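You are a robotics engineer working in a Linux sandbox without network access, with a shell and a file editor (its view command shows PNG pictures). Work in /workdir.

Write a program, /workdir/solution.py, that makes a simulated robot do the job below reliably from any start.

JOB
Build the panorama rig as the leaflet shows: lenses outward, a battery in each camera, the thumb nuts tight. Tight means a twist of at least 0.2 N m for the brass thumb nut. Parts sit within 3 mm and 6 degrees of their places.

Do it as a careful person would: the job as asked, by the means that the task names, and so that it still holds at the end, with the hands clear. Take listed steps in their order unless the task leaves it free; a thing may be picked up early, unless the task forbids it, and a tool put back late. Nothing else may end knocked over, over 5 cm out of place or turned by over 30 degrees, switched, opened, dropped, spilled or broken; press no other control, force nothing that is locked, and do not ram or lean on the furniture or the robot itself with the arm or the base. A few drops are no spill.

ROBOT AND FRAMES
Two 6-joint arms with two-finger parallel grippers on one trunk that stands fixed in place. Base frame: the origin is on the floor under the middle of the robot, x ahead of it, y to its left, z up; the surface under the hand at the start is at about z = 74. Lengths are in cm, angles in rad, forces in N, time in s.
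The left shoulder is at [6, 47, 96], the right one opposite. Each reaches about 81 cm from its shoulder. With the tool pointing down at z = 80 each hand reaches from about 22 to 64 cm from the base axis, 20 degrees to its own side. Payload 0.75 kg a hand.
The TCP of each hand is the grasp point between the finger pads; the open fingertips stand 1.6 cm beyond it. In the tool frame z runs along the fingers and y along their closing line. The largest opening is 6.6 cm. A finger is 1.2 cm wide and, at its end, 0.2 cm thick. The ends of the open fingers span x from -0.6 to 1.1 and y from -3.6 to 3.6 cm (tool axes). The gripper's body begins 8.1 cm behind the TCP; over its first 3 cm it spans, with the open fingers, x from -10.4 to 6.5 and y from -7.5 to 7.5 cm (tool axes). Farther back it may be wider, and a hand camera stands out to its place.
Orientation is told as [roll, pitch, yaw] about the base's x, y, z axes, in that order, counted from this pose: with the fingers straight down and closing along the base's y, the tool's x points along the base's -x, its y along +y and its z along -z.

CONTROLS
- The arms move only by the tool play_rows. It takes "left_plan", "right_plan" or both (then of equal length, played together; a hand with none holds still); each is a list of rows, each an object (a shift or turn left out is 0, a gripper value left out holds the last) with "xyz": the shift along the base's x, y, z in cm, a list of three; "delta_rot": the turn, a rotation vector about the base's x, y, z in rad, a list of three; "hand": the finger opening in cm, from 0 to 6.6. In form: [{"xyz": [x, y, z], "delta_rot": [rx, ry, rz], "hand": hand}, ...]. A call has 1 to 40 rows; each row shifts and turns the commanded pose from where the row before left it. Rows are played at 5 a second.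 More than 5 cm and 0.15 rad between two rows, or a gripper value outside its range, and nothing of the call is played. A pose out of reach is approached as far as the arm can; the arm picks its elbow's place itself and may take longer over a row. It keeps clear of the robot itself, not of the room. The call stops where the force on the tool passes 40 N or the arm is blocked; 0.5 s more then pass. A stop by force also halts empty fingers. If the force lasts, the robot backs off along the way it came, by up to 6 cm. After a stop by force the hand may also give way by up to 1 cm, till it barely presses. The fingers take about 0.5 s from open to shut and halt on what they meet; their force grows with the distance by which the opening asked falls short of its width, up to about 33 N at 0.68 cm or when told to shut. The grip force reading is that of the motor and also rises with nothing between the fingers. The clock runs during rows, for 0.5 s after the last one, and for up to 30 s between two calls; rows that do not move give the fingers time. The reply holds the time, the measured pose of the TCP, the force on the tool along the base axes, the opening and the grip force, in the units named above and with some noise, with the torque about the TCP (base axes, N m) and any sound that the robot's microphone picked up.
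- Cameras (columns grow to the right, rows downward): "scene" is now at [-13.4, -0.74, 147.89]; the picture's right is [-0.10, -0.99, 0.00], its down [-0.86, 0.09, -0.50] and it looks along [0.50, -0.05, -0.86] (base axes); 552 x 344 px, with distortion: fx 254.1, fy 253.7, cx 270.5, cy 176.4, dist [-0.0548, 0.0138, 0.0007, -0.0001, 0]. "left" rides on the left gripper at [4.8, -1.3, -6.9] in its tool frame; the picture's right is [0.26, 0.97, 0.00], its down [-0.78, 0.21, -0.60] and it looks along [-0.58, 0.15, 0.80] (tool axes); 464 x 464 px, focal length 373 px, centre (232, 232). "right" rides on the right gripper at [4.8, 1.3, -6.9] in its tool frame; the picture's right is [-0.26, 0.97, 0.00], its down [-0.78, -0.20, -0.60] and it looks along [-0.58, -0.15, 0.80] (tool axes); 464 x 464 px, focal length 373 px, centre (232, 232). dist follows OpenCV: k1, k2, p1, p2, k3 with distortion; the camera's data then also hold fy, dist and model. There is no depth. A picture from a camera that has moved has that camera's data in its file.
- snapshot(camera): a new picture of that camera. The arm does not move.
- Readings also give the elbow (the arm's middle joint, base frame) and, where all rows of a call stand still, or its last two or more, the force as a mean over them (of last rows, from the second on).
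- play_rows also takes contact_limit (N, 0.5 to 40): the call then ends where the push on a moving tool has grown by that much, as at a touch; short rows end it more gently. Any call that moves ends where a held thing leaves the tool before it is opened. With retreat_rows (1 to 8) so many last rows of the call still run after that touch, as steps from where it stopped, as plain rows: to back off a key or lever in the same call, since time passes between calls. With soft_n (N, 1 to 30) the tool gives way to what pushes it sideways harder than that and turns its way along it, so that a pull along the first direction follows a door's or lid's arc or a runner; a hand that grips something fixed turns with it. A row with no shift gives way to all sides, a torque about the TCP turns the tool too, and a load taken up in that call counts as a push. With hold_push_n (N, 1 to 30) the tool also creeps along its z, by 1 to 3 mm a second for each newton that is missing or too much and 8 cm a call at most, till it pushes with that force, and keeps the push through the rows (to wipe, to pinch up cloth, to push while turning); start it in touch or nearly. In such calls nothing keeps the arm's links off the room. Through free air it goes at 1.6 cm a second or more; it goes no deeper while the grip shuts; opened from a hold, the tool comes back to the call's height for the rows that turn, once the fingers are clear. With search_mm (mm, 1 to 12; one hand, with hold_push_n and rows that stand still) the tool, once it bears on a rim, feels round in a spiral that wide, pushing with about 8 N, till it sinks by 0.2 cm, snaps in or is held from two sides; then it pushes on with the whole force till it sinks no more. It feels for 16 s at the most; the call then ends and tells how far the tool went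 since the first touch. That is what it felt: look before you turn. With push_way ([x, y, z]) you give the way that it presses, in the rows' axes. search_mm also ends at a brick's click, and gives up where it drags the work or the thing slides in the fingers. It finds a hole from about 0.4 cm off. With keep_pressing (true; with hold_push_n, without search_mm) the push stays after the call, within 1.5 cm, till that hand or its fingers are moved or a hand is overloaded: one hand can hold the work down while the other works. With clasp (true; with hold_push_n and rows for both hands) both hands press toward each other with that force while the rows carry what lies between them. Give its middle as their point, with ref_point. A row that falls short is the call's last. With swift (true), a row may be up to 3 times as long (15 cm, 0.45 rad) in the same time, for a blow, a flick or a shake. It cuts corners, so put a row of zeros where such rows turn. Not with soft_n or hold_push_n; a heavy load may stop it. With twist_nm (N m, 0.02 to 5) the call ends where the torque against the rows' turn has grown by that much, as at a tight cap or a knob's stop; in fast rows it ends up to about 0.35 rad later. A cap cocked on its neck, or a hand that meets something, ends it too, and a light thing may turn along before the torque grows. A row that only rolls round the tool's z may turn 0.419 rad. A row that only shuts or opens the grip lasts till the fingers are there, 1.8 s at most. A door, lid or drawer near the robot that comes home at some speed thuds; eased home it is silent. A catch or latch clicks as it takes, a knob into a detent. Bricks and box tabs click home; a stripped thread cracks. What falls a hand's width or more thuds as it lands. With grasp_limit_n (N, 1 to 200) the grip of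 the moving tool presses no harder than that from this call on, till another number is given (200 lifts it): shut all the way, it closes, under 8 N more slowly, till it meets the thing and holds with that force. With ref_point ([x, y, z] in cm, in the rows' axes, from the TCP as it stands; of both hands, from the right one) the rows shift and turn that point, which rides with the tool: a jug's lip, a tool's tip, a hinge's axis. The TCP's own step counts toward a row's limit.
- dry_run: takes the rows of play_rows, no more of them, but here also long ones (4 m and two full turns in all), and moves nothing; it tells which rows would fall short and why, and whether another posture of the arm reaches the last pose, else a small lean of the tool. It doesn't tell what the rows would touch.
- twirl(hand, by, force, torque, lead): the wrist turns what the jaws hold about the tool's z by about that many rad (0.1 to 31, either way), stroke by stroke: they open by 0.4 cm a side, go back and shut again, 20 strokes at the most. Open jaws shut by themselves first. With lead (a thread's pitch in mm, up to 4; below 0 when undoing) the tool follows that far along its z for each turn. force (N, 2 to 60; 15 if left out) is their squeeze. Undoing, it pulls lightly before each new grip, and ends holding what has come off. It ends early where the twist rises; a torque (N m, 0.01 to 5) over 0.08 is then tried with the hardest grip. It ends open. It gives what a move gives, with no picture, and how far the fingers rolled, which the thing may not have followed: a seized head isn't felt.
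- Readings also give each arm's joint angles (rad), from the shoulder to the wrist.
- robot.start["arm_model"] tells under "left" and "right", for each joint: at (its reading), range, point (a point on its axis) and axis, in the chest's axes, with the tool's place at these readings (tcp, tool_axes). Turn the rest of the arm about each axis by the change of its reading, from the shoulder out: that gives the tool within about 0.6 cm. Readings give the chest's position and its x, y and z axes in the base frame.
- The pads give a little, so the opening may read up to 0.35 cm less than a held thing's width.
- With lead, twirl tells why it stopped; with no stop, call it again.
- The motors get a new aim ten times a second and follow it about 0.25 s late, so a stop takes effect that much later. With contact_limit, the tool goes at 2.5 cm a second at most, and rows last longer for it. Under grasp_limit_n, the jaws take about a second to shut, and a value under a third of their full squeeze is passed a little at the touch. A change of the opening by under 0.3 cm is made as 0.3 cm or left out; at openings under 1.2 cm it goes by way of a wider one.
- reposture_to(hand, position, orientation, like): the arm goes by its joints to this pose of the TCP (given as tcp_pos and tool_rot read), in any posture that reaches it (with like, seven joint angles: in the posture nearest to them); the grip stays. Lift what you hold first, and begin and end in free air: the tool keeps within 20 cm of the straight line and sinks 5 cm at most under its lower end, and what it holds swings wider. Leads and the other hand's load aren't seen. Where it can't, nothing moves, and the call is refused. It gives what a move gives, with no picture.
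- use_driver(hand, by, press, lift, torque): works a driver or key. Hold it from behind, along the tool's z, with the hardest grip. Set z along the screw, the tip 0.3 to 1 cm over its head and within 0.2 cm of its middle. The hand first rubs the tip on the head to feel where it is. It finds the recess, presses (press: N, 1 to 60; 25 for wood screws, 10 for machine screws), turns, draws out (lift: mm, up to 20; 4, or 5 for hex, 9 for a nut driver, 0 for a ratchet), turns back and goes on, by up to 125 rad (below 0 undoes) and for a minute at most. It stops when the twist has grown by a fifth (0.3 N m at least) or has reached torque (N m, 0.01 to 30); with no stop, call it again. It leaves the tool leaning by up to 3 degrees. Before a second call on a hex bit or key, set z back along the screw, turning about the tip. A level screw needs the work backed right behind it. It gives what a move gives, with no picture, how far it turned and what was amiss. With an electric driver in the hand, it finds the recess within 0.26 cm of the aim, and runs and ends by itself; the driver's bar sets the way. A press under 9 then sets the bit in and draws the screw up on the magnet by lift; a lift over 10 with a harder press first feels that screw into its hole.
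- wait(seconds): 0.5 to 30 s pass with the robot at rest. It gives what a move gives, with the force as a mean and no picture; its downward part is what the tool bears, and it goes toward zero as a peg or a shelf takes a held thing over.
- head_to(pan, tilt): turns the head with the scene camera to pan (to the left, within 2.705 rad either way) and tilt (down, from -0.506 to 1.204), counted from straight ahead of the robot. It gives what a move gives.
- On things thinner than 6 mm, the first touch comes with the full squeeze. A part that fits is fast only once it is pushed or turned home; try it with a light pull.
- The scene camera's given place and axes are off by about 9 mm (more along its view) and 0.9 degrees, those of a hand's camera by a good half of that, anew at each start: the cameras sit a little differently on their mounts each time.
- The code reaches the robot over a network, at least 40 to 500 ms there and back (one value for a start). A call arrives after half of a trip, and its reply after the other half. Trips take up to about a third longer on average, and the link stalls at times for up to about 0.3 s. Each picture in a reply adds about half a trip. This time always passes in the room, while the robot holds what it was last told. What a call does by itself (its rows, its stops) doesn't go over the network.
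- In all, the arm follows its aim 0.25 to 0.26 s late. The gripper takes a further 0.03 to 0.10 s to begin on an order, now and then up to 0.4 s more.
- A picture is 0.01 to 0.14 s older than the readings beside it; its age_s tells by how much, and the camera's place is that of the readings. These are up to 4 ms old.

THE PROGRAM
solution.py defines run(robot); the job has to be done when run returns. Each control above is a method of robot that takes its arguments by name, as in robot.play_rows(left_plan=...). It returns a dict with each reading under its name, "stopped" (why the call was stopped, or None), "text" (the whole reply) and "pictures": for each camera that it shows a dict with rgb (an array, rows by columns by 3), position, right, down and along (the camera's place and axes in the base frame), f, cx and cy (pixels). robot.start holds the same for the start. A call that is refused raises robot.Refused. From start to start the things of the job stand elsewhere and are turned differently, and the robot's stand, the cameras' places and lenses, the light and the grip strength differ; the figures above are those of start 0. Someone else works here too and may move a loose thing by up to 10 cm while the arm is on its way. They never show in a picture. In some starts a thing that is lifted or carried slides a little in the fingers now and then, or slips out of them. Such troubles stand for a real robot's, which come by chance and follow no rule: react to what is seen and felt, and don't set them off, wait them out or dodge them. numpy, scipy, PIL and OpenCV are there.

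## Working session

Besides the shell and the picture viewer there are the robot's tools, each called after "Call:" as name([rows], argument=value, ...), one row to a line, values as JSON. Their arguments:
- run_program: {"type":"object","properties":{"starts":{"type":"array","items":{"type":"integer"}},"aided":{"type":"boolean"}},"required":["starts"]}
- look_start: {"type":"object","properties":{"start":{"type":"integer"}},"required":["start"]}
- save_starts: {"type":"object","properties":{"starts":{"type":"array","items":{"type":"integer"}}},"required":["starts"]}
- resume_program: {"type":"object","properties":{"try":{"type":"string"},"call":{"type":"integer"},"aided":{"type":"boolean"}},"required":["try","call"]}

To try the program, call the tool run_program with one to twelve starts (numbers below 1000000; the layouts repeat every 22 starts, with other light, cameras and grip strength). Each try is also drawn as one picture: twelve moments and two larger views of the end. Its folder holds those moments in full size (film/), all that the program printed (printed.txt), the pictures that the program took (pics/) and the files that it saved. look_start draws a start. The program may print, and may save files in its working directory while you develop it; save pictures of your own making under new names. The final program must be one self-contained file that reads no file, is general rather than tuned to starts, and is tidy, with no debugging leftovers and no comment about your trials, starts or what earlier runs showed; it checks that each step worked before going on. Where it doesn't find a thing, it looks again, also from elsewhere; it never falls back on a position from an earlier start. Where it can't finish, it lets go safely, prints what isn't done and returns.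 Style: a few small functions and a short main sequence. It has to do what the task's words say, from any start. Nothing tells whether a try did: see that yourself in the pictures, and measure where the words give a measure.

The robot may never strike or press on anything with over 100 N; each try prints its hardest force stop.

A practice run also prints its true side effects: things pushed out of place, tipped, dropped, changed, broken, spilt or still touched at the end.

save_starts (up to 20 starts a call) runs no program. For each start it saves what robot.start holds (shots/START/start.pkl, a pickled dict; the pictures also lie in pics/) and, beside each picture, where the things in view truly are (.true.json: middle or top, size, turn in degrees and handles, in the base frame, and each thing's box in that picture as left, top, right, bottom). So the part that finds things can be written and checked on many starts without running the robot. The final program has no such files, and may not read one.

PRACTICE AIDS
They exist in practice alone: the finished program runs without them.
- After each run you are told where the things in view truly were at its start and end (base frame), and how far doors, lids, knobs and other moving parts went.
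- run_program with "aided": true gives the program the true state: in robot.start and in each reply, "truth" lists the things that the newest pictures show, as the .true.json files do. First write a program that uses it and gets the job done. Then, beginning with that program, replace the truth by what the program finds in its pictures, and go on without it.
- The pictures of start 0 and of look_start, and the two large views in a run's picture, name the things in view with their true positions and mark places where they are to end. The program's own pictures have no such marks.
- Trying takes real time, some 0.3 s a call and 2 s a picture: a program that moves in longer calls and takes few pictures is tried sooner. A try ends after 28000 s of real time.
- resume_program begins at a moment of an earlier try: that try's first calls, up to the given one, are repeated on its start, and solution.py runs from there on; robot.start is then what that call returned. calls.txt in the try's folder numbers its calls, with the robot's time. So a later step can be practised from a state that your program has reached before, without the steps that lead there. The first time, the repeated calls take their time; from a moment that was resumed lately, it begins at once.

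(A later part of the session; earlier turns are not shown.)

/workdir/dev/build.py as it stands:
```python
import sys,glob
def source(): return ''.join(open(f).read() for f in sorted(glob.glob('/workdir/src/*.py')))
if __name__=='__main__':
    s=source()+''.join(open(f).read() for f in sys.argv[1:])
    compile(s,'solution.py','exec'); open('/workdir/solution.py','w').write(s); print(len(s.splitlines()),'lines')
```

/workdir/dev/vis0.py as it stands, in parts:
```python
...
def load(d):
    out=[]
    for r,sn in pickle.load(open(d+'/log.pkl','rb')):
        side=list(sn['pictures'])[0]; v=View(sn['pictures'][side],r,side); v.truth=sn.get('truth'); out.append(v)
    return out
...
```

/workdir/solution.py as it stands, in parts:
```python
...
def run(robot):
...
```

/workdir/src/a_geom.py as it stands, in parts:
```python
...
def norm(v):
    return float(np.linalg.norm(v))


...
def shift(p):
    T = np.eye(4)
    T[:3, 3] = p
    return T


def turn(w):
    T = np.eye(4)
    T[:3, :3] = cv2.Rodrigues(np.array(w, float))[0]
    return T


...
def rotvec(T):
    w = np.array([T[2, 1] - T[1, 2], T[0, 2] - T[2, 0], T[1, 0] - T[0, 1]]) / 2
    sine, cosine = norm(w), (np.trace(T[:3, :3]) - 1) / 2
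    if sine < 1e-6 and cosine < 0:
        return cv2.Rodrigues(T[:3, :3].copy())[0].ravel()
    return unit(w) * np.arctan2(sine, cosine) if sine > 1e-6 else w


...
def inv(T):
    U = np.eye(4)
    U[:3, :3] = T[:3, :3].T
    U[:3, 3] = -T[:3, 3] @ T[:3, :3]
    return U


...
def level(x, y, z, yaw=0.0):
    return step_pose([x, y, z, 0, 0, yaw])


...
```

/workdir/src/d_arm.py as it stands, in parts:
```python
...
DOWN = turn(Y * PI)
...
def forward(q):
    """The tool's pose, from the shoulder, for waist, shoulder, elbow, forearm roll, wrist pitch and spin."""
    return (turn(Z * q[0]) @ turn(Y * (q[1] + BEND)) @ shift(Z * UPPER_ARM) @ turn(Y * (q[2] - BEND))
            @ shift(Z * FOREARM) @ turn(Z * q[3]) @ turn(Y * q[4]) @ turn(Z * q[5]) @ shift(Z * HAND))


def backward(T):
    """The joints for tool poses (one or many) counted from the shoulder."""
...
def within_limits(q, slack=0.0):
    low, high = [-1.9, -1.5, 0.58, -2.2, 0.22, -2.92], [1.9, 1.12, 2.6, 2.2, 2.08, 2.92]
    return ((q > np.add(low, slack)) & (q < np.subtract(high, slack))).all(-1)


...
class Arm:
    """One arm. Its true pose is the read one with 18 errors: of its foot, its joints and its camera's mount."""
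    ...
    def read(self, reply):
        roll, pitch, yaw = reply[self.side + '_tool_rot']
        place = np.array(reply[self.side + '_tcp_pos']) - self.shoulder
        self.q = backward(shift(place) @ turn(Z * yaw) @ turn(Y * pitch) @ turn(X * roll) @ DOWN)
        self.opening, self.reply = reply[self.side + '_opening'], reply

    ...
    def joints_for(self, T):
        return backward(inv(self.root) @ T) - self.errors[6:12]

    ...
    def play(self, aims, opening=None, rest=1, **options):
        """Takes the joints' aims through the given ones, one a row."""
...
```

Call:
run_program(starts=[0,2,4,13])

```text
start 0: the program ran to its end; ended at 179 s after 80 calls; force stops 0; side effects: none; picture: runs/009_start0/film.png
truly, at the start (base frame, cm): rig base middle [48.0, -7.0, 79.9], turned -90.0 degrees; rig camera middle [45.4, 22.1, 78.1], turned 17.0 degrees; teal battery middle [43.4, 10.4, 76.5], turned 116.0 degrees; rig camera middle [60.5, 22.6, 78.1], turned -173.0 degrees; teal battery middle [37.1, 28.7, 76.5], turned 150.0 degrees; rig camera middle [32.0, -15.6, 78.1], turned -147.0 degrees; teal battery middle [39.8, 19.6, 76.5], turned 48.0 degrees; rig camera middle [51.9, 28.9, 78.1], turned -124.0 degrees; teal battery middle [29.5, -1.9, 76.5], turned 156.0 degrees; rig camera middle [65.3, 13.7, 75.5], turned 113.0 degrees; teal battery middle [58.1, 15.3, 76.5], turned 169.0 degrees; rig camera middle [29.6, 2.9, 78.1], turned -173.0 degrees; teal battery middle [36.8, 5.7, 76.5], turned 126.0 degrees; blue top plate middle [47.0, -26.6, 76.2], turned -78.0 degrees; spacer tube middle [33.5, -23.0, 79.5], turned -90.0 degrees; spacer tube middle [33.5, -28.0, 79.5], turned -90.0 degrees
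truly, at the end (base frame, cm): rig base middle [48.0, -7.0, 79.9], turned -90.0 degrees; rig camera middle [45.4, 22.1, 78.1], turned 17.0 degrees; teal battery middle [43.4, 10.4, 76.5], turned 116.0 degrees; rig camera middle [60.5, 22.6, 78.1], turned -173.0 degrees; teal battery middle [37.1, 28.7, 76.5], turned 150.0 degrees; rig camera middle [32.0, -15.6, 78.1], turned -147.0 degrees; teal battery middle [39.8, 19.6, 76.5], turned 48.0 degrees; rig camera middle [51.9, 28.9, 78.1], turned -124.0 degrees; teal battery middle [29.5, -1.9, 76.5], turned 156.0 degrees; rig camera middle [65.3, 13.7, 75.5], turned 113.0 degrees; teal battery middle [58.1, 15.3, 76.5], turned 169.0 degrees; rig camera middle [29.6, 2.9, 78.1], turned -173.0 degrees; teal battery middle [36.8, 5.7, 76.5], turned 126.0 degrees; blue top plate middle [47.0, -26.6, 76.2], turned -78.0 degrees; spacer tube middle [33.5, -23.0, 79.5], turned -90.0 degrees; spacer tube middle [33.5, -28.0, 79.5], turned -90.0 degrees
0.34  0.26] [  9.5 -20.5  22.8 -31.  -24.1  15.9] None 47.2
left (38, 10) 1.9 [34.1  1.2 97.5] [-0.43  0.31 -0.26] [  8.7 -17.    9.1 -18.9 -34.6   4.2] None 50.2
left (38, 10) 0 [29.4 15.9 97.1] [ 0.15 -0.31  0.57] [-11.5  -1.6   6.9  25.9 -14.5 -15.8] None 56.2
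left (38, 10) -1.9 [46.3 16.3 97.1] [ 0.15  0.01 -0.42] [ -2.3 -51.4  76.9  -2.9 -85.    0.2] None 60.9
left -2.5 [53.   1.4 91. ] [-0.42  0.21  0.08] None 64.9
left -1.5 [47.8  0.7 91.7] [-0.07 -0.58  0.  ] None 68.4
left -1.5 [57.7 11.8 91. ] [ 0.48  0.71 -0.4 ] None 71.2
left 0 [42.8  1.3 91.6] [-0.69  0.1  -0.49] None 75.5
left 1.5 [ 36.  -10.8  91. ] [-0.23 -0.46  0.43] None 80.3
left 1.5 [46.4 -1.9 92.1] [ 0.46  0.59 -0.14] None 83.8
left 2.5 [48.3 -5.4 91. ] [-0.2  -0.18  0.25] None 87.4
right (36, -46) -1.9 [ 41.5 -37.2  97.1] [ 0.22  0.31 -0.55] [-10.7  -9.2   5.8  26.2 -10.6 -21. ] None 97.5
right (36, -46) 0 [ 25.9 -43.7  97.1] [-0.2   0.3   0.41] [ 19.6  18.7  -0.2 -22.4  -8.7  19.3] None 102.3
right (36, -46) 1.9 [ 37.1 -56.4  97.1] [ 0.16 -0.03 -0.6 ] [  4.8 -22.6  25.5   2.1 -40.6   8.1] None 107.5
right (60, -48) 1.9 [ 58.8 -58.4  97.1] [ 0.11  0.39 -0.24] [  2.1 -37.8  44.5 -10.8 -58.6  -0.8] None 110.4
right (60, -48) 0 [ 50.  -45.1  97.1] [-0.21 -0.22 -0.  ] [  7.9  -2.7  -8.3 -12.9   1.2  14.1] None 115.2
right (60, -48) -1.9 [ 62.5 -39.4  97.8] [-0.06  0.18 -0.38] [ -7.9 -15.8   3.3  23.  -12.   -4.9] None 119.9
right (58, -20) -1.9 [ 54.5 -12.   97.9] [-0.07  0.42  0.06] [-11.6 -24.8  21.5  14.8 -17.2  -9.4] None 123.5
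right (58, -20) 0 [ 47.8 -22.3  97.1] [-0.29 -0.3  -0.06] [  4.2  -1.9 -18.2 -18.   10.1   1.7] None 128.2
right (58, -20) 1.9 [ 60.4 -30.4  97. ] [ 0.04 -0.45 -0.23] [  5.9 -46.8  59.7  -0.2 -66.4   0.5] None 132.9
right (36, -16) 1.9 [ 44.  -22.7  97.1] [-0.72 -0.11 -0.11] [ -1.8 -18.3  12.5   2.  -38.2   1.7] None 135.9
right (36, -16) 0 [ 27.1 -21.4  97.1] [0.05 0.06 0.29] [ 10.7   9.6 -10.3 -20.2   0.4  12. ] None 140.8
right (36, -16) -1.9 [33.8 -5.8 97.1] [ 0.07 -0.03 -0.8 ] [ -5.7 -13.6   0.8  24.2 -12.6  -2.6] None 145.6
right -2.5 [48.2 -6.1 91. ] [ 0.02 -0.33 -0.14] None 149.5
right -1.5 [48.9 -6.7 93.3] [-0.01  0.39  0.41] None 153.1
right -1.5 [40.6  2.5 91. ] [ 0.07  0.03 -0.1 ] None 156.2
right 0 [45.  -9.4 93.9] [-0.1  -0.22 -0.2 ] None 160.6
right 1.5 [ 56.  -22.6  91. ] [ 0.15  0.15 -0.08] None 165.3
right 1.5 [50.  -9.5 93.1] [-0.18  0.58  0.47] None 168.8
right 2.5 [ 52.1 -13.4  91. ] [-0.52 -0.86 -0.1 ] None 172.6

start 2: the program ran to its end; ended at 178 s after 80 calls; force stops 0; side effects: none; picture: runs/009_start2/film.png
truly, at the start (base frame, cm): rig base middle [53.0, -7.0, 79.9], turned -90.0 degrees; rig camera middle [46.6, 28.3, 78.1], turned -118.0 degrees; teal battery middle [68.8, 18.3, 75.6], turned -8.0 degrees; rig camera middle [60.8, 38.6, 77.3], turned 85.0 degrees; teal battery middle [35.0, -3.6, 76.5], turned -147.0 degrees; rig camera middle [50.6, 11.4, 78.1], turned 101.0 degrees; teal battery middle [35.9, 32.8, 76.5], turned -10.0 degrees; rig camera middle [57.1, 26.9, 78.1], turned -54.0 degrees; teal battery middle [31.2, 28.2, 75.7], turned 92.0 degrees; rig camera middle [59.9, 20.4, 78.1], turned 155.0 degrees; teal battery middle [44.5, 13.3, 76.5], turned -135.0 degrees; rig camera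 middle [65.4, 7.9, 78.1], turned -167.0 degrees; teal battery middle [56.4, 12.4, 76.5], turned -172.0 degrees; blue top plate middle [64.6, -46.3, 76.2], turned 117.0 degrees; spacer tube middle [38.5, -23.0, 79.5], turned -90.0 degrees; spacer tube middle [38.5, -28.0, 79.5], turned -90.0 degrees
truly, at the end (base frame, cm): rig base middle [53.0, -7.0, 79.9], turned -90.0 degrees; rig camera middle [46.6, 28.3, 78.1], turned -118.0 degrees; teal battery middle [68.8, 18.3, 75.6], turned -8.0 degrees; rig camera middle [60.8, 38.6, 77.3], turned 85.0 degrees; teal battery middle [35.0, -3.6, 76.5], turned -147.0 degrees; rig camera middle [50.6, 11.4, 78.1], turned 101.0 degrees; teal battery middle [35.9, 32.8, 76.5], turned -10.0 degrees; rig camera middle [57.1, 26.9, 78.1], turned -54.0 degrees; teal battery middle [31.2, 28.2, 75.7], turned 92.0 degrees; rig camera middle [59.9, 20.4, 78.1], turned 155.0 degrees; teal battery middle [44.5, 13.3, 76.5], turned -135.0 degrees; rig camera middle [65.4, 7.9, 78.1], turned -167.0 degrees; teal battery middle [56.4, 12.4, 76.5], turned -172.0 degrees; blue top plate middle [64.6, -46.3, 76.2], turned 117.0 degrees; spacer tube middle [38.5, -23.0, 79.5], turned -90.0 degrees; spacer tube middle [38.5, -28.0, 79.5], turned -90.0 degrees
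0.19  0.01] [  8.7 -24.2  21.4 -31.6 -20.   13. ] None 46.7
left (38, 10) 1.9 [34.1  1.2 97.5] [-0.24 -0.33  0.6 ] [ 11.2 -19.7  33.1 -19.6 -22.8   5.6] None 49.6
left (38, 10) 0 [29.4 15.9 97.1] [-0.27  0.32 -0.01] [ -7.8  -3.7  10.7  19.6 -12.3 -12.4] None 55.6
left (38, 10) -1.9 [46.3 16.3 97.1] [ 0.08  0.2  -0.43] [ -4.5 -44.7  65.3   0.4 -74.9  -3.3] None 60.3
left -2.5 [53.   1.4 91. ] [-0.48  0.05  0.24] None 64.2
left -1.5 [47.8  0.7 91.7] [ 0.15 -0.56 -0.25] None 67.7
left -1.5 [57.7 11.8 91. ] [ 0.3   0.7  -0.29] None 70.4
left 0 [42.8  1.3 91.6] [-0.76 -0.03 -0.39] None 74.8
left 1.5 [ 36.  -10.8  91. ] [-0.06 -0.33  0.42] None 79.5
left 1.5 [46.4 -1.9 92.1] [ 0.22  0.4  -0.07] None 83.0
left 2.5 [48.3 -5.4 91. ] [ 0.07 -0.15  0.02] None 86.5
right (36, -46) -1.9 [ 41.5 -37.2  97.1] [ 0.14  0.03 -0.54] [-11.3 -15.   20.4  30.1 -23.6 -14.2] None 96.6
right (36, -46) 0 [ 25.9 -43.7  97.1] [-0.42  0.56  0.24] [  5.6  26.7  -0.9 -19.9  -8.    7.7] None 101.3
right (36, -46) 1.9 [ 37.1 -56.4  97.1] [ 0.19 -0.3  -0.57] [  0.2 -24.7  37.4   1.6 -53.4  -0.7] None 106.5
right (60, -48) 1.9 [ 58.8 -58.4  97.1] [ 0.3   0.15 -0.3 ] [  0.3 -52.7  77.1  -9.1 -80.3  -1. ] None 109.4
right (60, -48) 0 [ 50.  -45.1  97.1] [-0.63 -0.13 -0.24] [  3.8   0.8 -11.  -11.6   6.5  10.8] None 114.1
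right (60, -48) -1.9 [ 62.5 -39.4  97.8] [-0.2   0.03 -0.41] [-12.7 -14.8   4.8  32.8 -18.8 -10.5] None 118.8
right (58, -20) -1.9 [ 54.5 -12.   97.9] [ 0.15  0.85 -0.18] [-17.9 -41.6  46.7  18.3 -21.3 -12.9] None 122.3
right (58, -20) 0 [ 47.8 -22.3  97.1] [-0.53 -0.82  0.05] [  7.1  -3.5 -13.8 -19.8   7.7   1.1] None 127.1
right (58, -20) 1.9 [ 60.4 -30.4  97. ] [-0.03 -0.17 -0.08] [  3.3 -55.1  81.6  -1.1 -83.6   0.3] None 131.8
right (36, -16) 1.9 [ 44.  -22.7  97.1] [-0.79 -0.29 -0.27] [ -1.8 -22.4  22.7   1.1 -47.9  -0. ] None 134.7
right (36, -16) 0 [ 27.1 -21.4  97.1] [-0.13  0.12  0.39] [  6.4  12.5  -4.6 -22.9  -5.6  13.6] None 139.6
right (36, -16) -1.9 [33.8 -5.8 97.1] [ 0.24 -0.11 -0.89] [-10.7 -16.1  12.   32.6 -23.7 -14.2] None 144.3
right -2.5 [48.2 -6.1 91. ] [ 0.05 -0.45 -0.16] None 148.4
right -1.5 [48.9 -6.7 93.3] [0.21 0.5  0.19] None 151.9
right -1.5 [40.6  2.5 91. ] [-0.23 -0.01 -0.36] None 155.4
right 0 [45.  -9.4 93.9] [-0.09 -0.16 -0.06] None 159.7
right 1.5 [ 56.  -22.6  91. ] [ 0.24 -0.1   0.07] None 164.5
right 1.5 [50.  -9.5 93.1] [-0.1   0.73  0.21] None 167.6
right 2.5 [ 52.1 -13.4  91. ] [-1.15 -1.21 -0.21] None 171.3

start 4: the program ran to its end; ended at 181 s after 80 calls; force stops 0; side effects: none; picture: runs/009_start4/film.png
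truly, at the start (base frame, cm): rig base middle [52.9, -9.4, 79.9], turned -92.0 degrees; rig camera middle [49.2, 25.5, 78.1], turned -103.0 degrees; teal battery middle [42.1, 33.2, 74.5], turned 18.0 degrees; rig camera middle [66.1, 23.7, 78.1], turned -23.0 degrees; teal battery middle [63.9, 14.3, 76.5], turned -85.0 degrees; rig camera middle [38.4, -6.4, 78.1], turned -5.0 degrees; teal battery middle [55.0, 3.0, 76.5], turned 51.0 degrees; rig camera middle [56.5, 23.4, 78.1], turned -171.0 degrees; teal battery middle [54.1, 29.2, 76.5], turned 17.0 degrees; rig camera middle [56.6, 10.8, 78.1], turned -47.0 degrees; teal battery middle [36.8, -0.7, 76.5], turned -63.0 degrees; rig camera middle [62.8, 35.3, 76.3], turned 163.0 degrees; teal battery middle [30.5, -16.4, 76.1], turned 172.0 degrees; blue top plate middle [58.9, -32.7, 76.2], turned -6.0 degrees; spacer tube middle [37.9, -24.9, 79.5], turned -92.0 degrees; spacer tube middle [37.7, -29.9, 79.5], turned -92.0 degrees
truly, at the end (base frame, cm): rig base middle [52.9, -9.4, 79.9], turned -92.0 degrees; rig camera middle [49.2, 25.5, 78.1], turned -103.0 degrees; teal battery middle [42.1, 33.2, 74.5], turned 18.0 degrees; rig camera middle [66.1, 23.7, 78.1], turned -23.0 degrees; teal battery middle [63.9, 14.3, 76.5], turned -85.0 degrees; rig camera middle [38.4, -6.4, 78.1], turned -5.0 degrees; teal battery middle [55.0, 3.0, 76.5], turned 51.0 degrees; rig camera middle [56.5, 23.4, 78.1], turned -171.0 degrees; rig camera middle [56.6, 10.8, 78.1], turned -47.0 degrees; teal battery middle [36.8, -0.7, 76.5], turned -63.0 degrees; rig camera middle [62.8, 35.3, 76.3], turned 163.0 degrees; teal battery middle [30.5, -16.4, 76.1], turned 172.0 degrees; blue top plate middle [58.9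, -32.7, 76.2], turned -6.0 degrees; spacer tube middle [37.9, -24.9, 79.5], turned -92.0 degrees; spacer tube middle [37.7, -29.9, 79.5], turned -92.0 degrees; spacer tube middle [37.5, -34.9, 79.5], turned -92.0 degrees
0.33  0.3 ] [  6.8 -14.2   2.  -28.5   0.1  18.8] None 47.2
left (38, 10) 1.9 [34.1  1.2 97.5] [-0.47 -0.27  0.46] [ 11.4  -9.9   9.7 -13.9  -7.6   8.2] None 50.1
left (38, 10) 0 [29.4 15.9 97.1] [ 0.12  0.52 -0.  ] [-12.3   0.   -3.9  12.2  -5.6 -10.6] None 56.1
left (38, 10) -1.9 [46.3 16.3 97.1] [-0.31 -0.09 -0.49] [ -0.4 -34.   36.8  -5.1 -60.1   0. ] None 60.9
left -2.5 [53.   1.4 91. ] [ 0.13 -0.48  0.79] None 64.9
left -1.5 [47.8  0.7 91.7] [-0.29 -0.06 -0.59] None 68.4
left -1.5 [57.7 11.8 91. ] [ 0.36  0.67 -0.25] None 71.2
left 0 [42.8  1.3 91.6] [-0.33 -0.2  -0.55] None 75.6
left 1.5 [ 36.  -10.8  91. ] [-0.08 -0.26  0.48] None 80.3
left 1.5 [46.4 -1.9 92.1] [ 0.16 -0.01  0.18] None 83.9
left 2.5 [48.3 -5.4 91. ] [-0.18 -0.17  0.08] None 87.5
right (36, -46) -1.9 [ 41.5 -37.2  97.1] [-0.11  0.03 -0.48] [-12.7  -5.5   3.7  28.9 -13.4 -13.5] None 97.7
right (36, -46) 0 [ 25.9 -43.7  97.1] [-0.08  0.42  0.52] [ 11.8  21.6   1.9 -19.  -10.2  14.8] None 102.5
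right (36, -46) 1.9 [ 37.1 -56.4  97.1] [ 0.16 -0.11 -0.7 ] [  0.5 -24.1  29.1   3.4 -43.3   2.9] None 107.6
right (60, -48) 1.9 [ 58.8 -58.4  97.1] [ 0.09  0.41 -0.53] [ -0.8 -45.1  48.9 -13.9 -63.4   1.3] None 110.6
right (60, -48) 0 [ 50.  -45.1  97.1] [-0.32 -0.51  0.28] [  7.8   3.5 -14.4  -7.3   5.   16.7] None 115.4
right (60, -48) -1.9 [ 62.5 -39.4  97.8] [ 0.    0.14 -0.41] [ -7.6 -23.1  21.3  29.6 -27.4  -8.5] None 120.2
right (58, -20) -1.9 [ 54.5 -12.   97.9] [-0.23  0.55 -0.24] [-12.9 -13.6  -6.1  16.5   2.3  -9.7] None 123.7
right (58, -20) 0 [ 47.8 -22.3  97.1] [-0.1  -0.24  0.27] [  6.1  -7.   -8.3 -21.9  -5.4   5. ] None 128.5
right (58, -20) 1.9 [ 60.4 -30.4  97. ] [ 0.5  -0.23 -0.11] [  4.9 -61.   88.5  -0.3 -73.3   6.2] None 133.3
right (36, -16) 1.9 [ 44.  -22.7  97.1] [-0.84 -0.49 -0.29] [  4.8 -30.5  32.3  -2.  -48.7   9.6] None 136.3
right (36, -16) 0 [ 27.1 -21.4  97.1] [-0.29 -0.31  0.19] [  6.4  17.1 -16.2  -6.1   3.7  14.2] None 141.3
right (36, -16) -1.9 [33.8 -5.8 97.1] [-0.15  0.   -0.83] [ -9.7  -7.9  -2.9  27.5 -16.6  -6.4] None 147.2
right -2.5 [48.2 -6.1 91. ] [ 0.17 -0.27 -0.11] None 151.2
right -1.5 [48.9 -6.7 93.3] [0.04 0.41 0.32] None 154.8
right -1.5 [40.6  2.5 91. ] [-0.35  0.02 -0.22] None 158.0
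right 0 [45.  -9.4 93.9] [ 0.01 -0.16 -0.32] None 162.3
right 1.5 [ 56.  -22.6  91. ] [ 0.46 -0.03  0.08] None 167.1
right 1.5 [50.  -9.5 93.1] [-0.05  0.51  0.5 ] None 170.7
right 2.5 [ 52.1 -13.4  91. ] [-0.75 -0.64 -0.08] None 174.5

start 13: the program ran to its end; ended at 189 s after 80 calls; force stops 0; side effects: none; picture: runs/009_start13/film.png
truly, at the start (base frame, cm): rig base middle [53.6, 0.3, 79.9], turned -91.0 degrees; rig camera middle [47.8, 32.5, 78.1], turned 129.0 degrees; teal battery middle [34.3, 31.1, 76.5], turned -152.0 degrees; rig camera middle [31.6, 18.6, 77.3], turned 88.0 degrees; teal battery middle [46.0, 20.9, 76.5], turned 49.0 degrees; rig camera middle [63.1, 23.7, 78.1], turned -81.0 degrees; teal battery middle [63.7, 41.6, 76.1], turned -112.0 degrees; rig camera middle [58.0, 33.6, 78.1], turned 102.0 degrees; teal battery middle [30.4, 1.4, 74.5], turned 54.0 degrees; rig camera middle [65.2, 33.8, 78.1], turned -12.0 degrees; teal battery middle [50.0, 38.0, 76.5], turned 31.0 degrees; rig camera middle [56.3, 42.4, 77.7], turned -83.0 degrees; teal battery middle [31.2, 10.1, 74.5], turned -90.0 degrees; blue top plate middle [53.5, -22.5, 76.2], turned -71.0 degrees; spacer tube middle [38.7, -15.3, 79.5], turned -91.0 degrees; spacer tube middle [38.6, -20.3, 79.5], turned -91.0 degrees
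truly, at the end (base frame, cm): rig base middle [53.6, 0.3, 79.9], turned -91.0 degrees; rig camera middle [47.8, 32.5, 78.1], turned 129.0 degrees; teal battery middle [34.3, 31.1, 76.5], turned -152.0 degrees; rig camera middle [31.6, 18.6, 77.3], turned 88.0 degrees; teal battery middle [46.0, 20.9, 76.5], turned 49.0 degrees; rig camera middle [63.1, 23.7, 78.1], turned -81.0 degrees; teal battery middle [63.7, 41.6, 76.1], turned -112.0 degrees; rig camera middle [58.0, 33.6, 78.1], turned 102.0 degrees; teal battery middle [30.4, 1.4, 74.5], turned 54.0 degrees; rig camera middle [65.2, 33.8, 78.1], turned -12.0 degrees; teal battery middle [50.0, 38.0, 76.5], turned 31.0 degrees; rig camera middle [56.3, 42.4, 77.7], turned -83.0 degrees; teal battery middle [31.2, 10.1, 74.5], turned -90.0 degrees; blue top plate middle [53.5, -22.5, 76.2], turned -71.0 degrees; spacer tube middle [38.7, -15.3, 79.5], turned -91.0 degrees; spacer tube middle [38.6, -20.3, 79.5], turned -91.0 degrees
97.4] [ 0.05 -0.2   0.11] [  9.2 -17.8   6.9 -33.7 -10.5  18.4] None 49.0
left (38, 10) 1.9 [34.1  1.2 97.5] [-0.37 -0.31  0.44] [ 11.1 -17.5  20.9 -14.9 -20.4  12.1] None 52.1
left (38, 10) 0 [29.4 15.9 97.1] [-0.01  0.52  0.13] [-10.2   1.    0.3  11.8 -12.2 -15.6] None 58.3
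left (38, 10) -1.9 [46.3 16.3 97.1] [ 0.   -0.17 -0.5 ] [ -1.8 -43.2  58.4  -3.2 -70.4   1.5] None 63.2
left -2.5 [53.   1.4 91. ] [-0.4   0.06  0.01] None 67.4
left -1.5 [47.8  0.7 91.7] [ 0.2  -0.42  0.  ] None 71.2
left -1.5 [57.7 11.8 91. ] [ 0.34  0.57 -0.56] None 74.2
left 0 [42.8  1.3 91.6] [-0.75 -0.01 -0.35] None 78.8
left 1.5 [ 36.  -10.8  91. ] [ 0.01 -0.12  0.55] None 83.7
left 1.5 [46.4 -1.9 92.1] [0.14 0.02 0.04] None 87.5
left 2.5 [48.3 -5.4 91. ] [ 0.11 -0.11  0.37] None 91.2
right (36, -46) -1.9 [ 41.5 -37.2  97.1] [ 0.05 -0.02 -0.7 ] [-12.5 -13.6  18.6  30.4 -21.  -22.8] None 101.7
right (36, -46) 0 [ 25.9 -43.7  97.1] [-0.24  0.42  0.31] [  8.8  17.8   6.8 -15.4 -11.3   7. ] None 106.7
right (36, -46) 1.9 [ 37.1 -56.4  97.1] [-0.16 -0.01 -0.67] [  3.1 -19.4  25.   -2.7 -47.3   6.8] None 112.0
right (60, -48) 1.9 [ 58.8 -58.4  97.1] [ 0.3   0.58 -0.33] [ -3.8 -46.5  62.2 -15.4 -76.2   0.4] None 115.2
right (60, -48) 0 [ 50.  -45.1  97.1] [-0.21 -0.47  0.03] [ 3.2 -2.1 -3.6 -7.2  0.8  6.8] None 120.2
right (60, -48) -1.9 [ 62.5 -39.4  97.8] [-0.1   0.03 -0.46] [ -9.3 -26.2  26.5  26.1 -32.2  -9.7] None 125.2
right (58, -20) -1.9 [ 54.5 -12.   97.9] [0.03 0.46 0.09] [-12.5 -37.9  50.   18.  -36.3  -6.9] None 128.9
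right (58, -20) 0 [ 47.8 -22.3  97.1] [-0.41 -0.29 -0.1 ] [  4.3  -7.5  -3.2 -20.7   2.2   6.3] None 135.1
right (58, -20) 1.9 [ 60.4 -30.4  97. ] [ 0.02 -0.24 -0.2 ] [  1.3 -59.5  88.8  -0.4 -84.7  -1.5] None 140.1
right (36, -16) 1.9 [ 44.  -22.7  97.1] [-0.57 -0.44 -0.23] [  3.1 -27.1  31.8  -1.  -46.2   7.6] None 143.2
right (36, -16) 0 [ 27.1 -21.4  97.1] [-0.13 -0.18  0.33] [  7.7   8.7   1.7  -8.1 -11.3  14. ] None 148.4
right (36, -16) -1.9 [33.8 -5.8 97.1] [-0.05  0.32 -0.79] [-11.5 -26.4  33.2  28.7 -36.1 -12.5] None 153.4
right -2.5 [48.2 -6.1 91. ] [-0.14 -0.67 -0.07] None 157.6
right -1.5 [48.9 -6.7 93.3] [0.19 0.54 0.27] None 161.3
right -1.5 [40.6  2.5 91. ] [-0.03 -0.11 -0.16] None 164.7
right 0 [45.  -9.4 93.9] [-0.15 -0.13 -0.2 ] None 169.2
right 1.5 [ 56.  -22.6  91. ] [ 0.12  0.15 -0.09] None 174.3
right 1.5 [50.  -9.5 93.1] [0.18 0.6  0.41] None 177.8
right 2.5 [ 52.1 -13.4  91. ] [-1.39 -1.08 -0.26] None 181.8
```

```bash
cd /workdir && ls src runs | tr '\n' ' ' && cat > dev/x2.py <<'E'

import pickle
def run(robot):
    a=Arm(robot,'right'); log=[]; rng=np.random.default_rng(1); out=open('log.txt','w')
    def note(tag): log.append((tag,a.aim.copy(),a.q.copy(),a.reply['time'],a.reply['right_ft_force']))
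    note('start')
    r=robot.reposture_to(hand='right',position=[35,-38,100],orientation=[0,0,0]); a.read(r); print(r['text'],file=out)
    a.aim=backward(shift(np.array([35,-38,100])-a.shoulder)@DOWN); note('repost')
    def raw(q,tag):
        n=int(np.ceil(max(1,np.abs(q-a.aim)[1:].sum()/0.3,norm((forward(q)-forward(a.aim))[:3,3])/3,norm(rotvec(forward(q)@inv(forward(a.aim))))/.1)))
        a.play(list(np.linspace(a.aim,q,n+1)[1:])); note(tag)
    poses=[level(x,y,z)@turn(-Y*l)@turn(X*s)@turn(Z*sp)@DOWN for x,y,z,l,s,sp in[(35,-38,100,0,0,0),(48,-30,92,0,0,1.5),(58,-30,92,0,0,-1.5),(40,-3,92,0,0,0),(30,-40,90,0,0,2),(60,-20,92,.6,0,0),(45,-35,92,0,.6,1),(45,-35,92,-.5,0,0)]]
    for T in poses:
        q=a.joints_for(T)
        if not within_limits(q): print('no',file=out); continue
        raw(q,'big'); a.play([],rest=5); note('big+')
        for s in(1,-1,1):
            raw(q-s*np.array([.04,.04,-.06,.06,.06,.06]),'away'); raw(q,'in%+d'%s); a.play([],rest=5); note('in+%+d'%s)
    print(a.reply['text'],file=out)
    print(robot.dry_run(right_plan=[{'xyz':[60,0,0]}])['text'],file=out)
    pickle.dump(log,open('log.pkl','wb'))
E
python3 dev/build.py dev/x2.py
```

```text
runs: 002_start1 003_start0 004_start0 005_start0 006_start0 006_start15 006_start18 007_start0 007_start15 007_start4 008_start0 008_start13 009_start0 009_start13 009_start2 009_start4  src: a_geom.py b_edges.py c_shapes.py d_arm.py e_vision.py 670 lines
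```

Call:
run_program(starts=[0])

```text
start 0: the program ran to its end; ended at 137 s after 90 calls; force stops 0; side effects: none; picture: runs/010_start0/film.png
truly, at the start (base frame, cm): rig base middle [48.0, -7.0, 79.9], turned -90.0 degrees; rig camera middle [45.4, 22.1, 78.1], turned 17.0 degrees; teal battery middle [43.4, 10.4, 76.5], turned 116.0 degrees; rig camera middle [60.5, 22.6, 78.1], turned -173.0 degrees; teal battery middle [37.1, 28.7, 76.5], turned 150.0 degrees; rig camera middle [32.0, -15.6, 78.1], turned -147.0 degrees; teal battery middle [39.8, 19.6, 76.5], turned 48.0 degrees; rig camera middle [51.9, 28.9, 78.1], turned -124.0 degrees; teal battery middle [29.5, -1.9, 76.5], turned 156.0 degrees; rig camera middle [65.3, 13.7, 75.5], turned 113.0 degrees; teal battery middle [58.1, 15.3, 76.5], turned 169.0 degrees; rig camera middle [29.6, 2.9, 78.1], turned -173.0 degrees; teal battery middle [36.8, 5.7, 76.5], turned 126.0 degrees; blue top plate middle [47.0, -26.6, 76.2], turned -78.0 degrees; spacer tube middle [33.5, -23.0, 79.5], turned -90.0 degrees; spacer tube middle [33.5, -28.0, 79.5], turned -90.0 degrees
truly, at the end (base frame, cm): rig base middle [48.0, -7.0, 79.9], turned -90.0 degrees; rig camera middle [45.4, 22.1, 78.1], turned 17.0 degrees; teal battery middle [43.4, 10.4, 76.5], turned 116.0 degrees; rig camera middle [60.5, 22.6, 78.1], turned -173.0 degrees; teal battery middle [37.1, 28.7, 76.5], turned 150.0 degrees; rig camera middle [32.0, -15.6, 78.1], turned -147.0 degrees; teal battery middle [39.8, 19.6, 76.5], turned 48.0 degrees; rig camera middle [51.9, 28.9, 78.1], turned -124.0 degrees; teal battery middle [29.5, -1.9, 76.5], turned 156.0 degrees; rig camera middle [65.3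, 13.7, 75.5], turned 113.0 degrees; teal battery middle [58.1, 15.3, 76.5], turned 169.0 degrees; rig camera middle [29.6, 2.9, 78.1], turned -173.0 degrees; teal battery middle [36.8, 5.7, 76.5], turned 126.0 degrees; blue top plate middle [47.0, -26.6, 76.2], turned -78.0 degrees; spacer tube middle [33.5, -23.0, 79.5], turned -90.0 degrees; spacer tube middle [33.5, -28.0, 79.5], turned -90.0 degrees
```

```bash
cd /workdir && cat runs/010_start0/log.txt | cut -c1-700; python3 - <<'E'
import pickle,numpy as np
np.set_printoptions(precision=1,suppress=True,linewidth=200,floatmode='fixed')
L=pickle.load(open('runs/010_start0/log.pkl','rb'))
for t,a,q,tm,F in L[:2]: print(t,(a-q)*1e3)
for k in range(2,len(L),11):
    B=L[k:k+11]; e=[(b[1]-b[2])*1e3 for b in B]
    print(np.array2string(B[0][1],precision=2),'big',e[0],'creep',e[1]-e[0]); print('      mid',((e[3]+e[9])/2+e[6])/2,'half',((e[3]+e[9])/2-e[6])/2,'rep',e[3]-e[9],'creep',e[4]-e[3])
E
```

```text
time: 1.4
left_tcp_pos: [33.93, 9.73, 99.2]
left_tool_rot: [0.019, 0.014, -0.003]
left_ft_force: [1.0, -2.0, 1.1]
left_torque: [-0.03, 0.05, 0.01]
left_opening: 6.61
left_grip_force: 0.0
left_joint angles: [0.929, 0.4, 0.0, 1.244, 0.0, 1.524, 0.923]
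left_elbow: [16.3, 33.3, 121.29]
right_tcp_pos: [34.98, -37.88, 99.39]
right_tool_rot: [-0.005, 0.023, 0.002]
right_ft_force: [7.0, 3.3, 1.1]
right_torque: [-0.05, 0.1, -0.1]
right_opening: 6.61
right_grip_force: 0.0
right_joint angles: [0.304, -0.14, 0.0, 1.951, 0.002, 1.354, 0.3]
right_elbow: [7.71, -46.5, 126.51]
chest position: [-0.01, -0.0, 95.99]
chest axes: [[1.0, 0.0, 0.0], [0.0, 1.0, 0.0], [0.0, 0.0, 1.0]]
head pan, tilt: [-0.101, 1.042]
time: 137.2
left_tcp_pos: [33.91, 9.75, 99.2]
left_tool_rot: [0.021, 0.014, -0.004]
left_ft_force: [-0.3, 0.9, -0.4]
left_mean force: [0.24, 0.05, 0.1]
left_torque: [-0.01, 0.02, -0.02]
left_opening: 6.61
left_grip_force: 0.1
left_joint angles: [0.929, 0.398, 0.0, 1.246, -0.002, 1.524, 0.923]
left_elbow: [16.3, 33.3, 121.29]
right_tcp_pos: [44.65, -35.14, 91.42]
right_tool_rot: [-0.005, 0.52, 0.002]
right_ft_force: [-5.2, -2.3, 0.6]
right_mean force: [-6.4, -2.11, 0.62]
right_torque: [-0.05, 0.1, 0.12]
right_opening: 6.61
right_grip_force: 0.1
right_joint angles: [0.243, 0.581, 0.0, 1.297, 0.115, 1.772, 0.232]
right_elbow: [26.8, -41.9, 117.81]
right joints allow a turn about the tool's z of: [2.793, -3.142]
chest position: [-0.01, -0.0, 95.99]
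chest axes: [[1.0, 0.0, 0.0], [0.0, 1.0, 0.0], [0.0, 0.0, 1.0]]
head pan, tilt: [-0.101, 1.042]
right hand would fall short: row 1 (row 1: joint 5 at its end (1 is at the shoulder); short by 51.0 cm and 0.0 rad; no clear posture reaches the last pose from here)
start [0.0 0.0 0.0 0.0 0.0 0.0]
repost [ -2.6 -20.4   0.3  -2.1  -3.4  -0.1]
[ 0.30 -0.16  1.95 -0.00  1.35  0.30] big [ -2.8 -19.1  -2.5  -2.1  -1.9   1.7] creep [ 1.0 -0.0  0.0  0.0 -0.0  1.0]
      mid [  1.5 -16.8  -4.5   0.3  -0.5   0.5] half [  4.1   8.6 -10.7   1.6   4.1   6.8] rep [-0.4  6.8 -2.3  2.6 -6.3 -0.9] creep [-0.2  0.8 -0.1 -0.4  1.5 -0.1]
[ 0.38  0.39  1.51  0.00  1.25 -1.12] big [  3.7  -4.3 -18.1   1.3  -1.8 -11.9] creep [ 0.0 -0.9  1.8  0.1 -0.9  2.0]
      mid [  1.2 -18.4 -10.5  -1.5   1.6   2.6] half [ 2.3  9.3 -4.9  3.5  0.4  4.1] rep [ 0.9  1.9  0.1 -0.5 -0.7  1.1] creep [ 0.4 -0.3  0.9 -1.0 -0.1 -0.3]
[ 0.32  0.75  0.89 -0.00  1.51  1.82] big [ -4.3  -8.2 -15.9  -2.4   1.1  11.9] creep [ 0.1  1.2 -1.8  0.5  2.6  0.1]
      mid [  0.4 -22.0 -11.7   0.7  -1.2  -1.0] half [-0.7 11.7 -2.9  2.4 -0.9  3.9] rep [  1.8  12.4 -20.4  -1.2   7.3   0.9] creep [-0.3  1.3 -2.1  0.5  2.7 -0.3]
[ 0.91  0.79  0.80 -0.00  1.55  0.91] big [ -0.8  -0.5 -35.2  -1.5  14.5  -7.6] creep [-0.1 -0.4  0.8 -0.0 -0.4 -0.1]
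      mid [ -0.2 -22.4 -12.2  -2.2   0.7   1.5] half [ 1.2 15.2 -9.7  1.5  5.0  5.2] rep [ -3.1  -6.3  17.0   2.8 -11.1  -0.2] creep [-0.1 -0.4  1.1 -0.0 -0.7 -0.1]
[ 0.28 -0.20  2.35  0.00  0.98 -1.72] big [  2.3 -13.8  -0.7  -1.4  -4.9   3.1] creep [-0.1 -0.8  0.4  0.4 -1.6 -0.3]
      mid [ -0.9  -7.5 -10.8  -0.7   1.5   1.5] half [ 5.1  6.1 -7.5  2.6  1.2  7.6] rep [ 0.8  4.0 -0.3  2.9 -5.3  5.2] creep [-0.8 -1.2  1.1  0.1 -1.0 -2.8]
[ 0.56  0.60  1.27 -0.44  0.79  0.80] big [  8.0  -4.9 -24.0  -8.9  -2.5  14.6] creep [-0.6 -0.2  0.2  2.3  1.1 -2.2]
      mid [  2.9 -21.9 -11.6  -4.7   0.7   9.9] half [  2.8  15.5 -11.7   4.3   6.0   1.8] rep [ 2.0 -1.4  3.3 -4.3 -2.0  4.4] creep [-0.1 -0.4  1.0 -0.2 -0.6  0.3]
[ 0.02  0.25  1.85  0.67  1.13 -1.31] big [ -1.4 -25.3  -5.9   3.0   5.3   3.7] creep [-0.0  1.5 -0.8  0.2 -0.6 -0.5]
      mid [ -0.8 -14.1 -10.7   6.1   1.3  -1.1] half [ 3.0 10.7 -6.4  3.5  0.3  5.0] rep [ 2.1 -1.9  2.2 -2.7 -0.1  2.9] creep [ 0.1 -0.2  0.4 -1.1  0.6 -0.0]
[0.24 0.57 1.29 0.12 1.77 0.24] big [  4.2  -8.1 -15.3  -2.4   4.4   1.5] creep [-0.3  0.7 -0.3  0.3  1.5 -0.2]
      mid [ -0.4 -17.2 -11.6   2.2   0.7   1.0] half [-0.3 12.8 -7.7  1.7  4.1  6.4] rep [ -0.3   6.8 -11.1  -3.9  10.4   2.9] creep [-0.1 -0.6  1.5 -0.1 -0.8 -0.2]
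```

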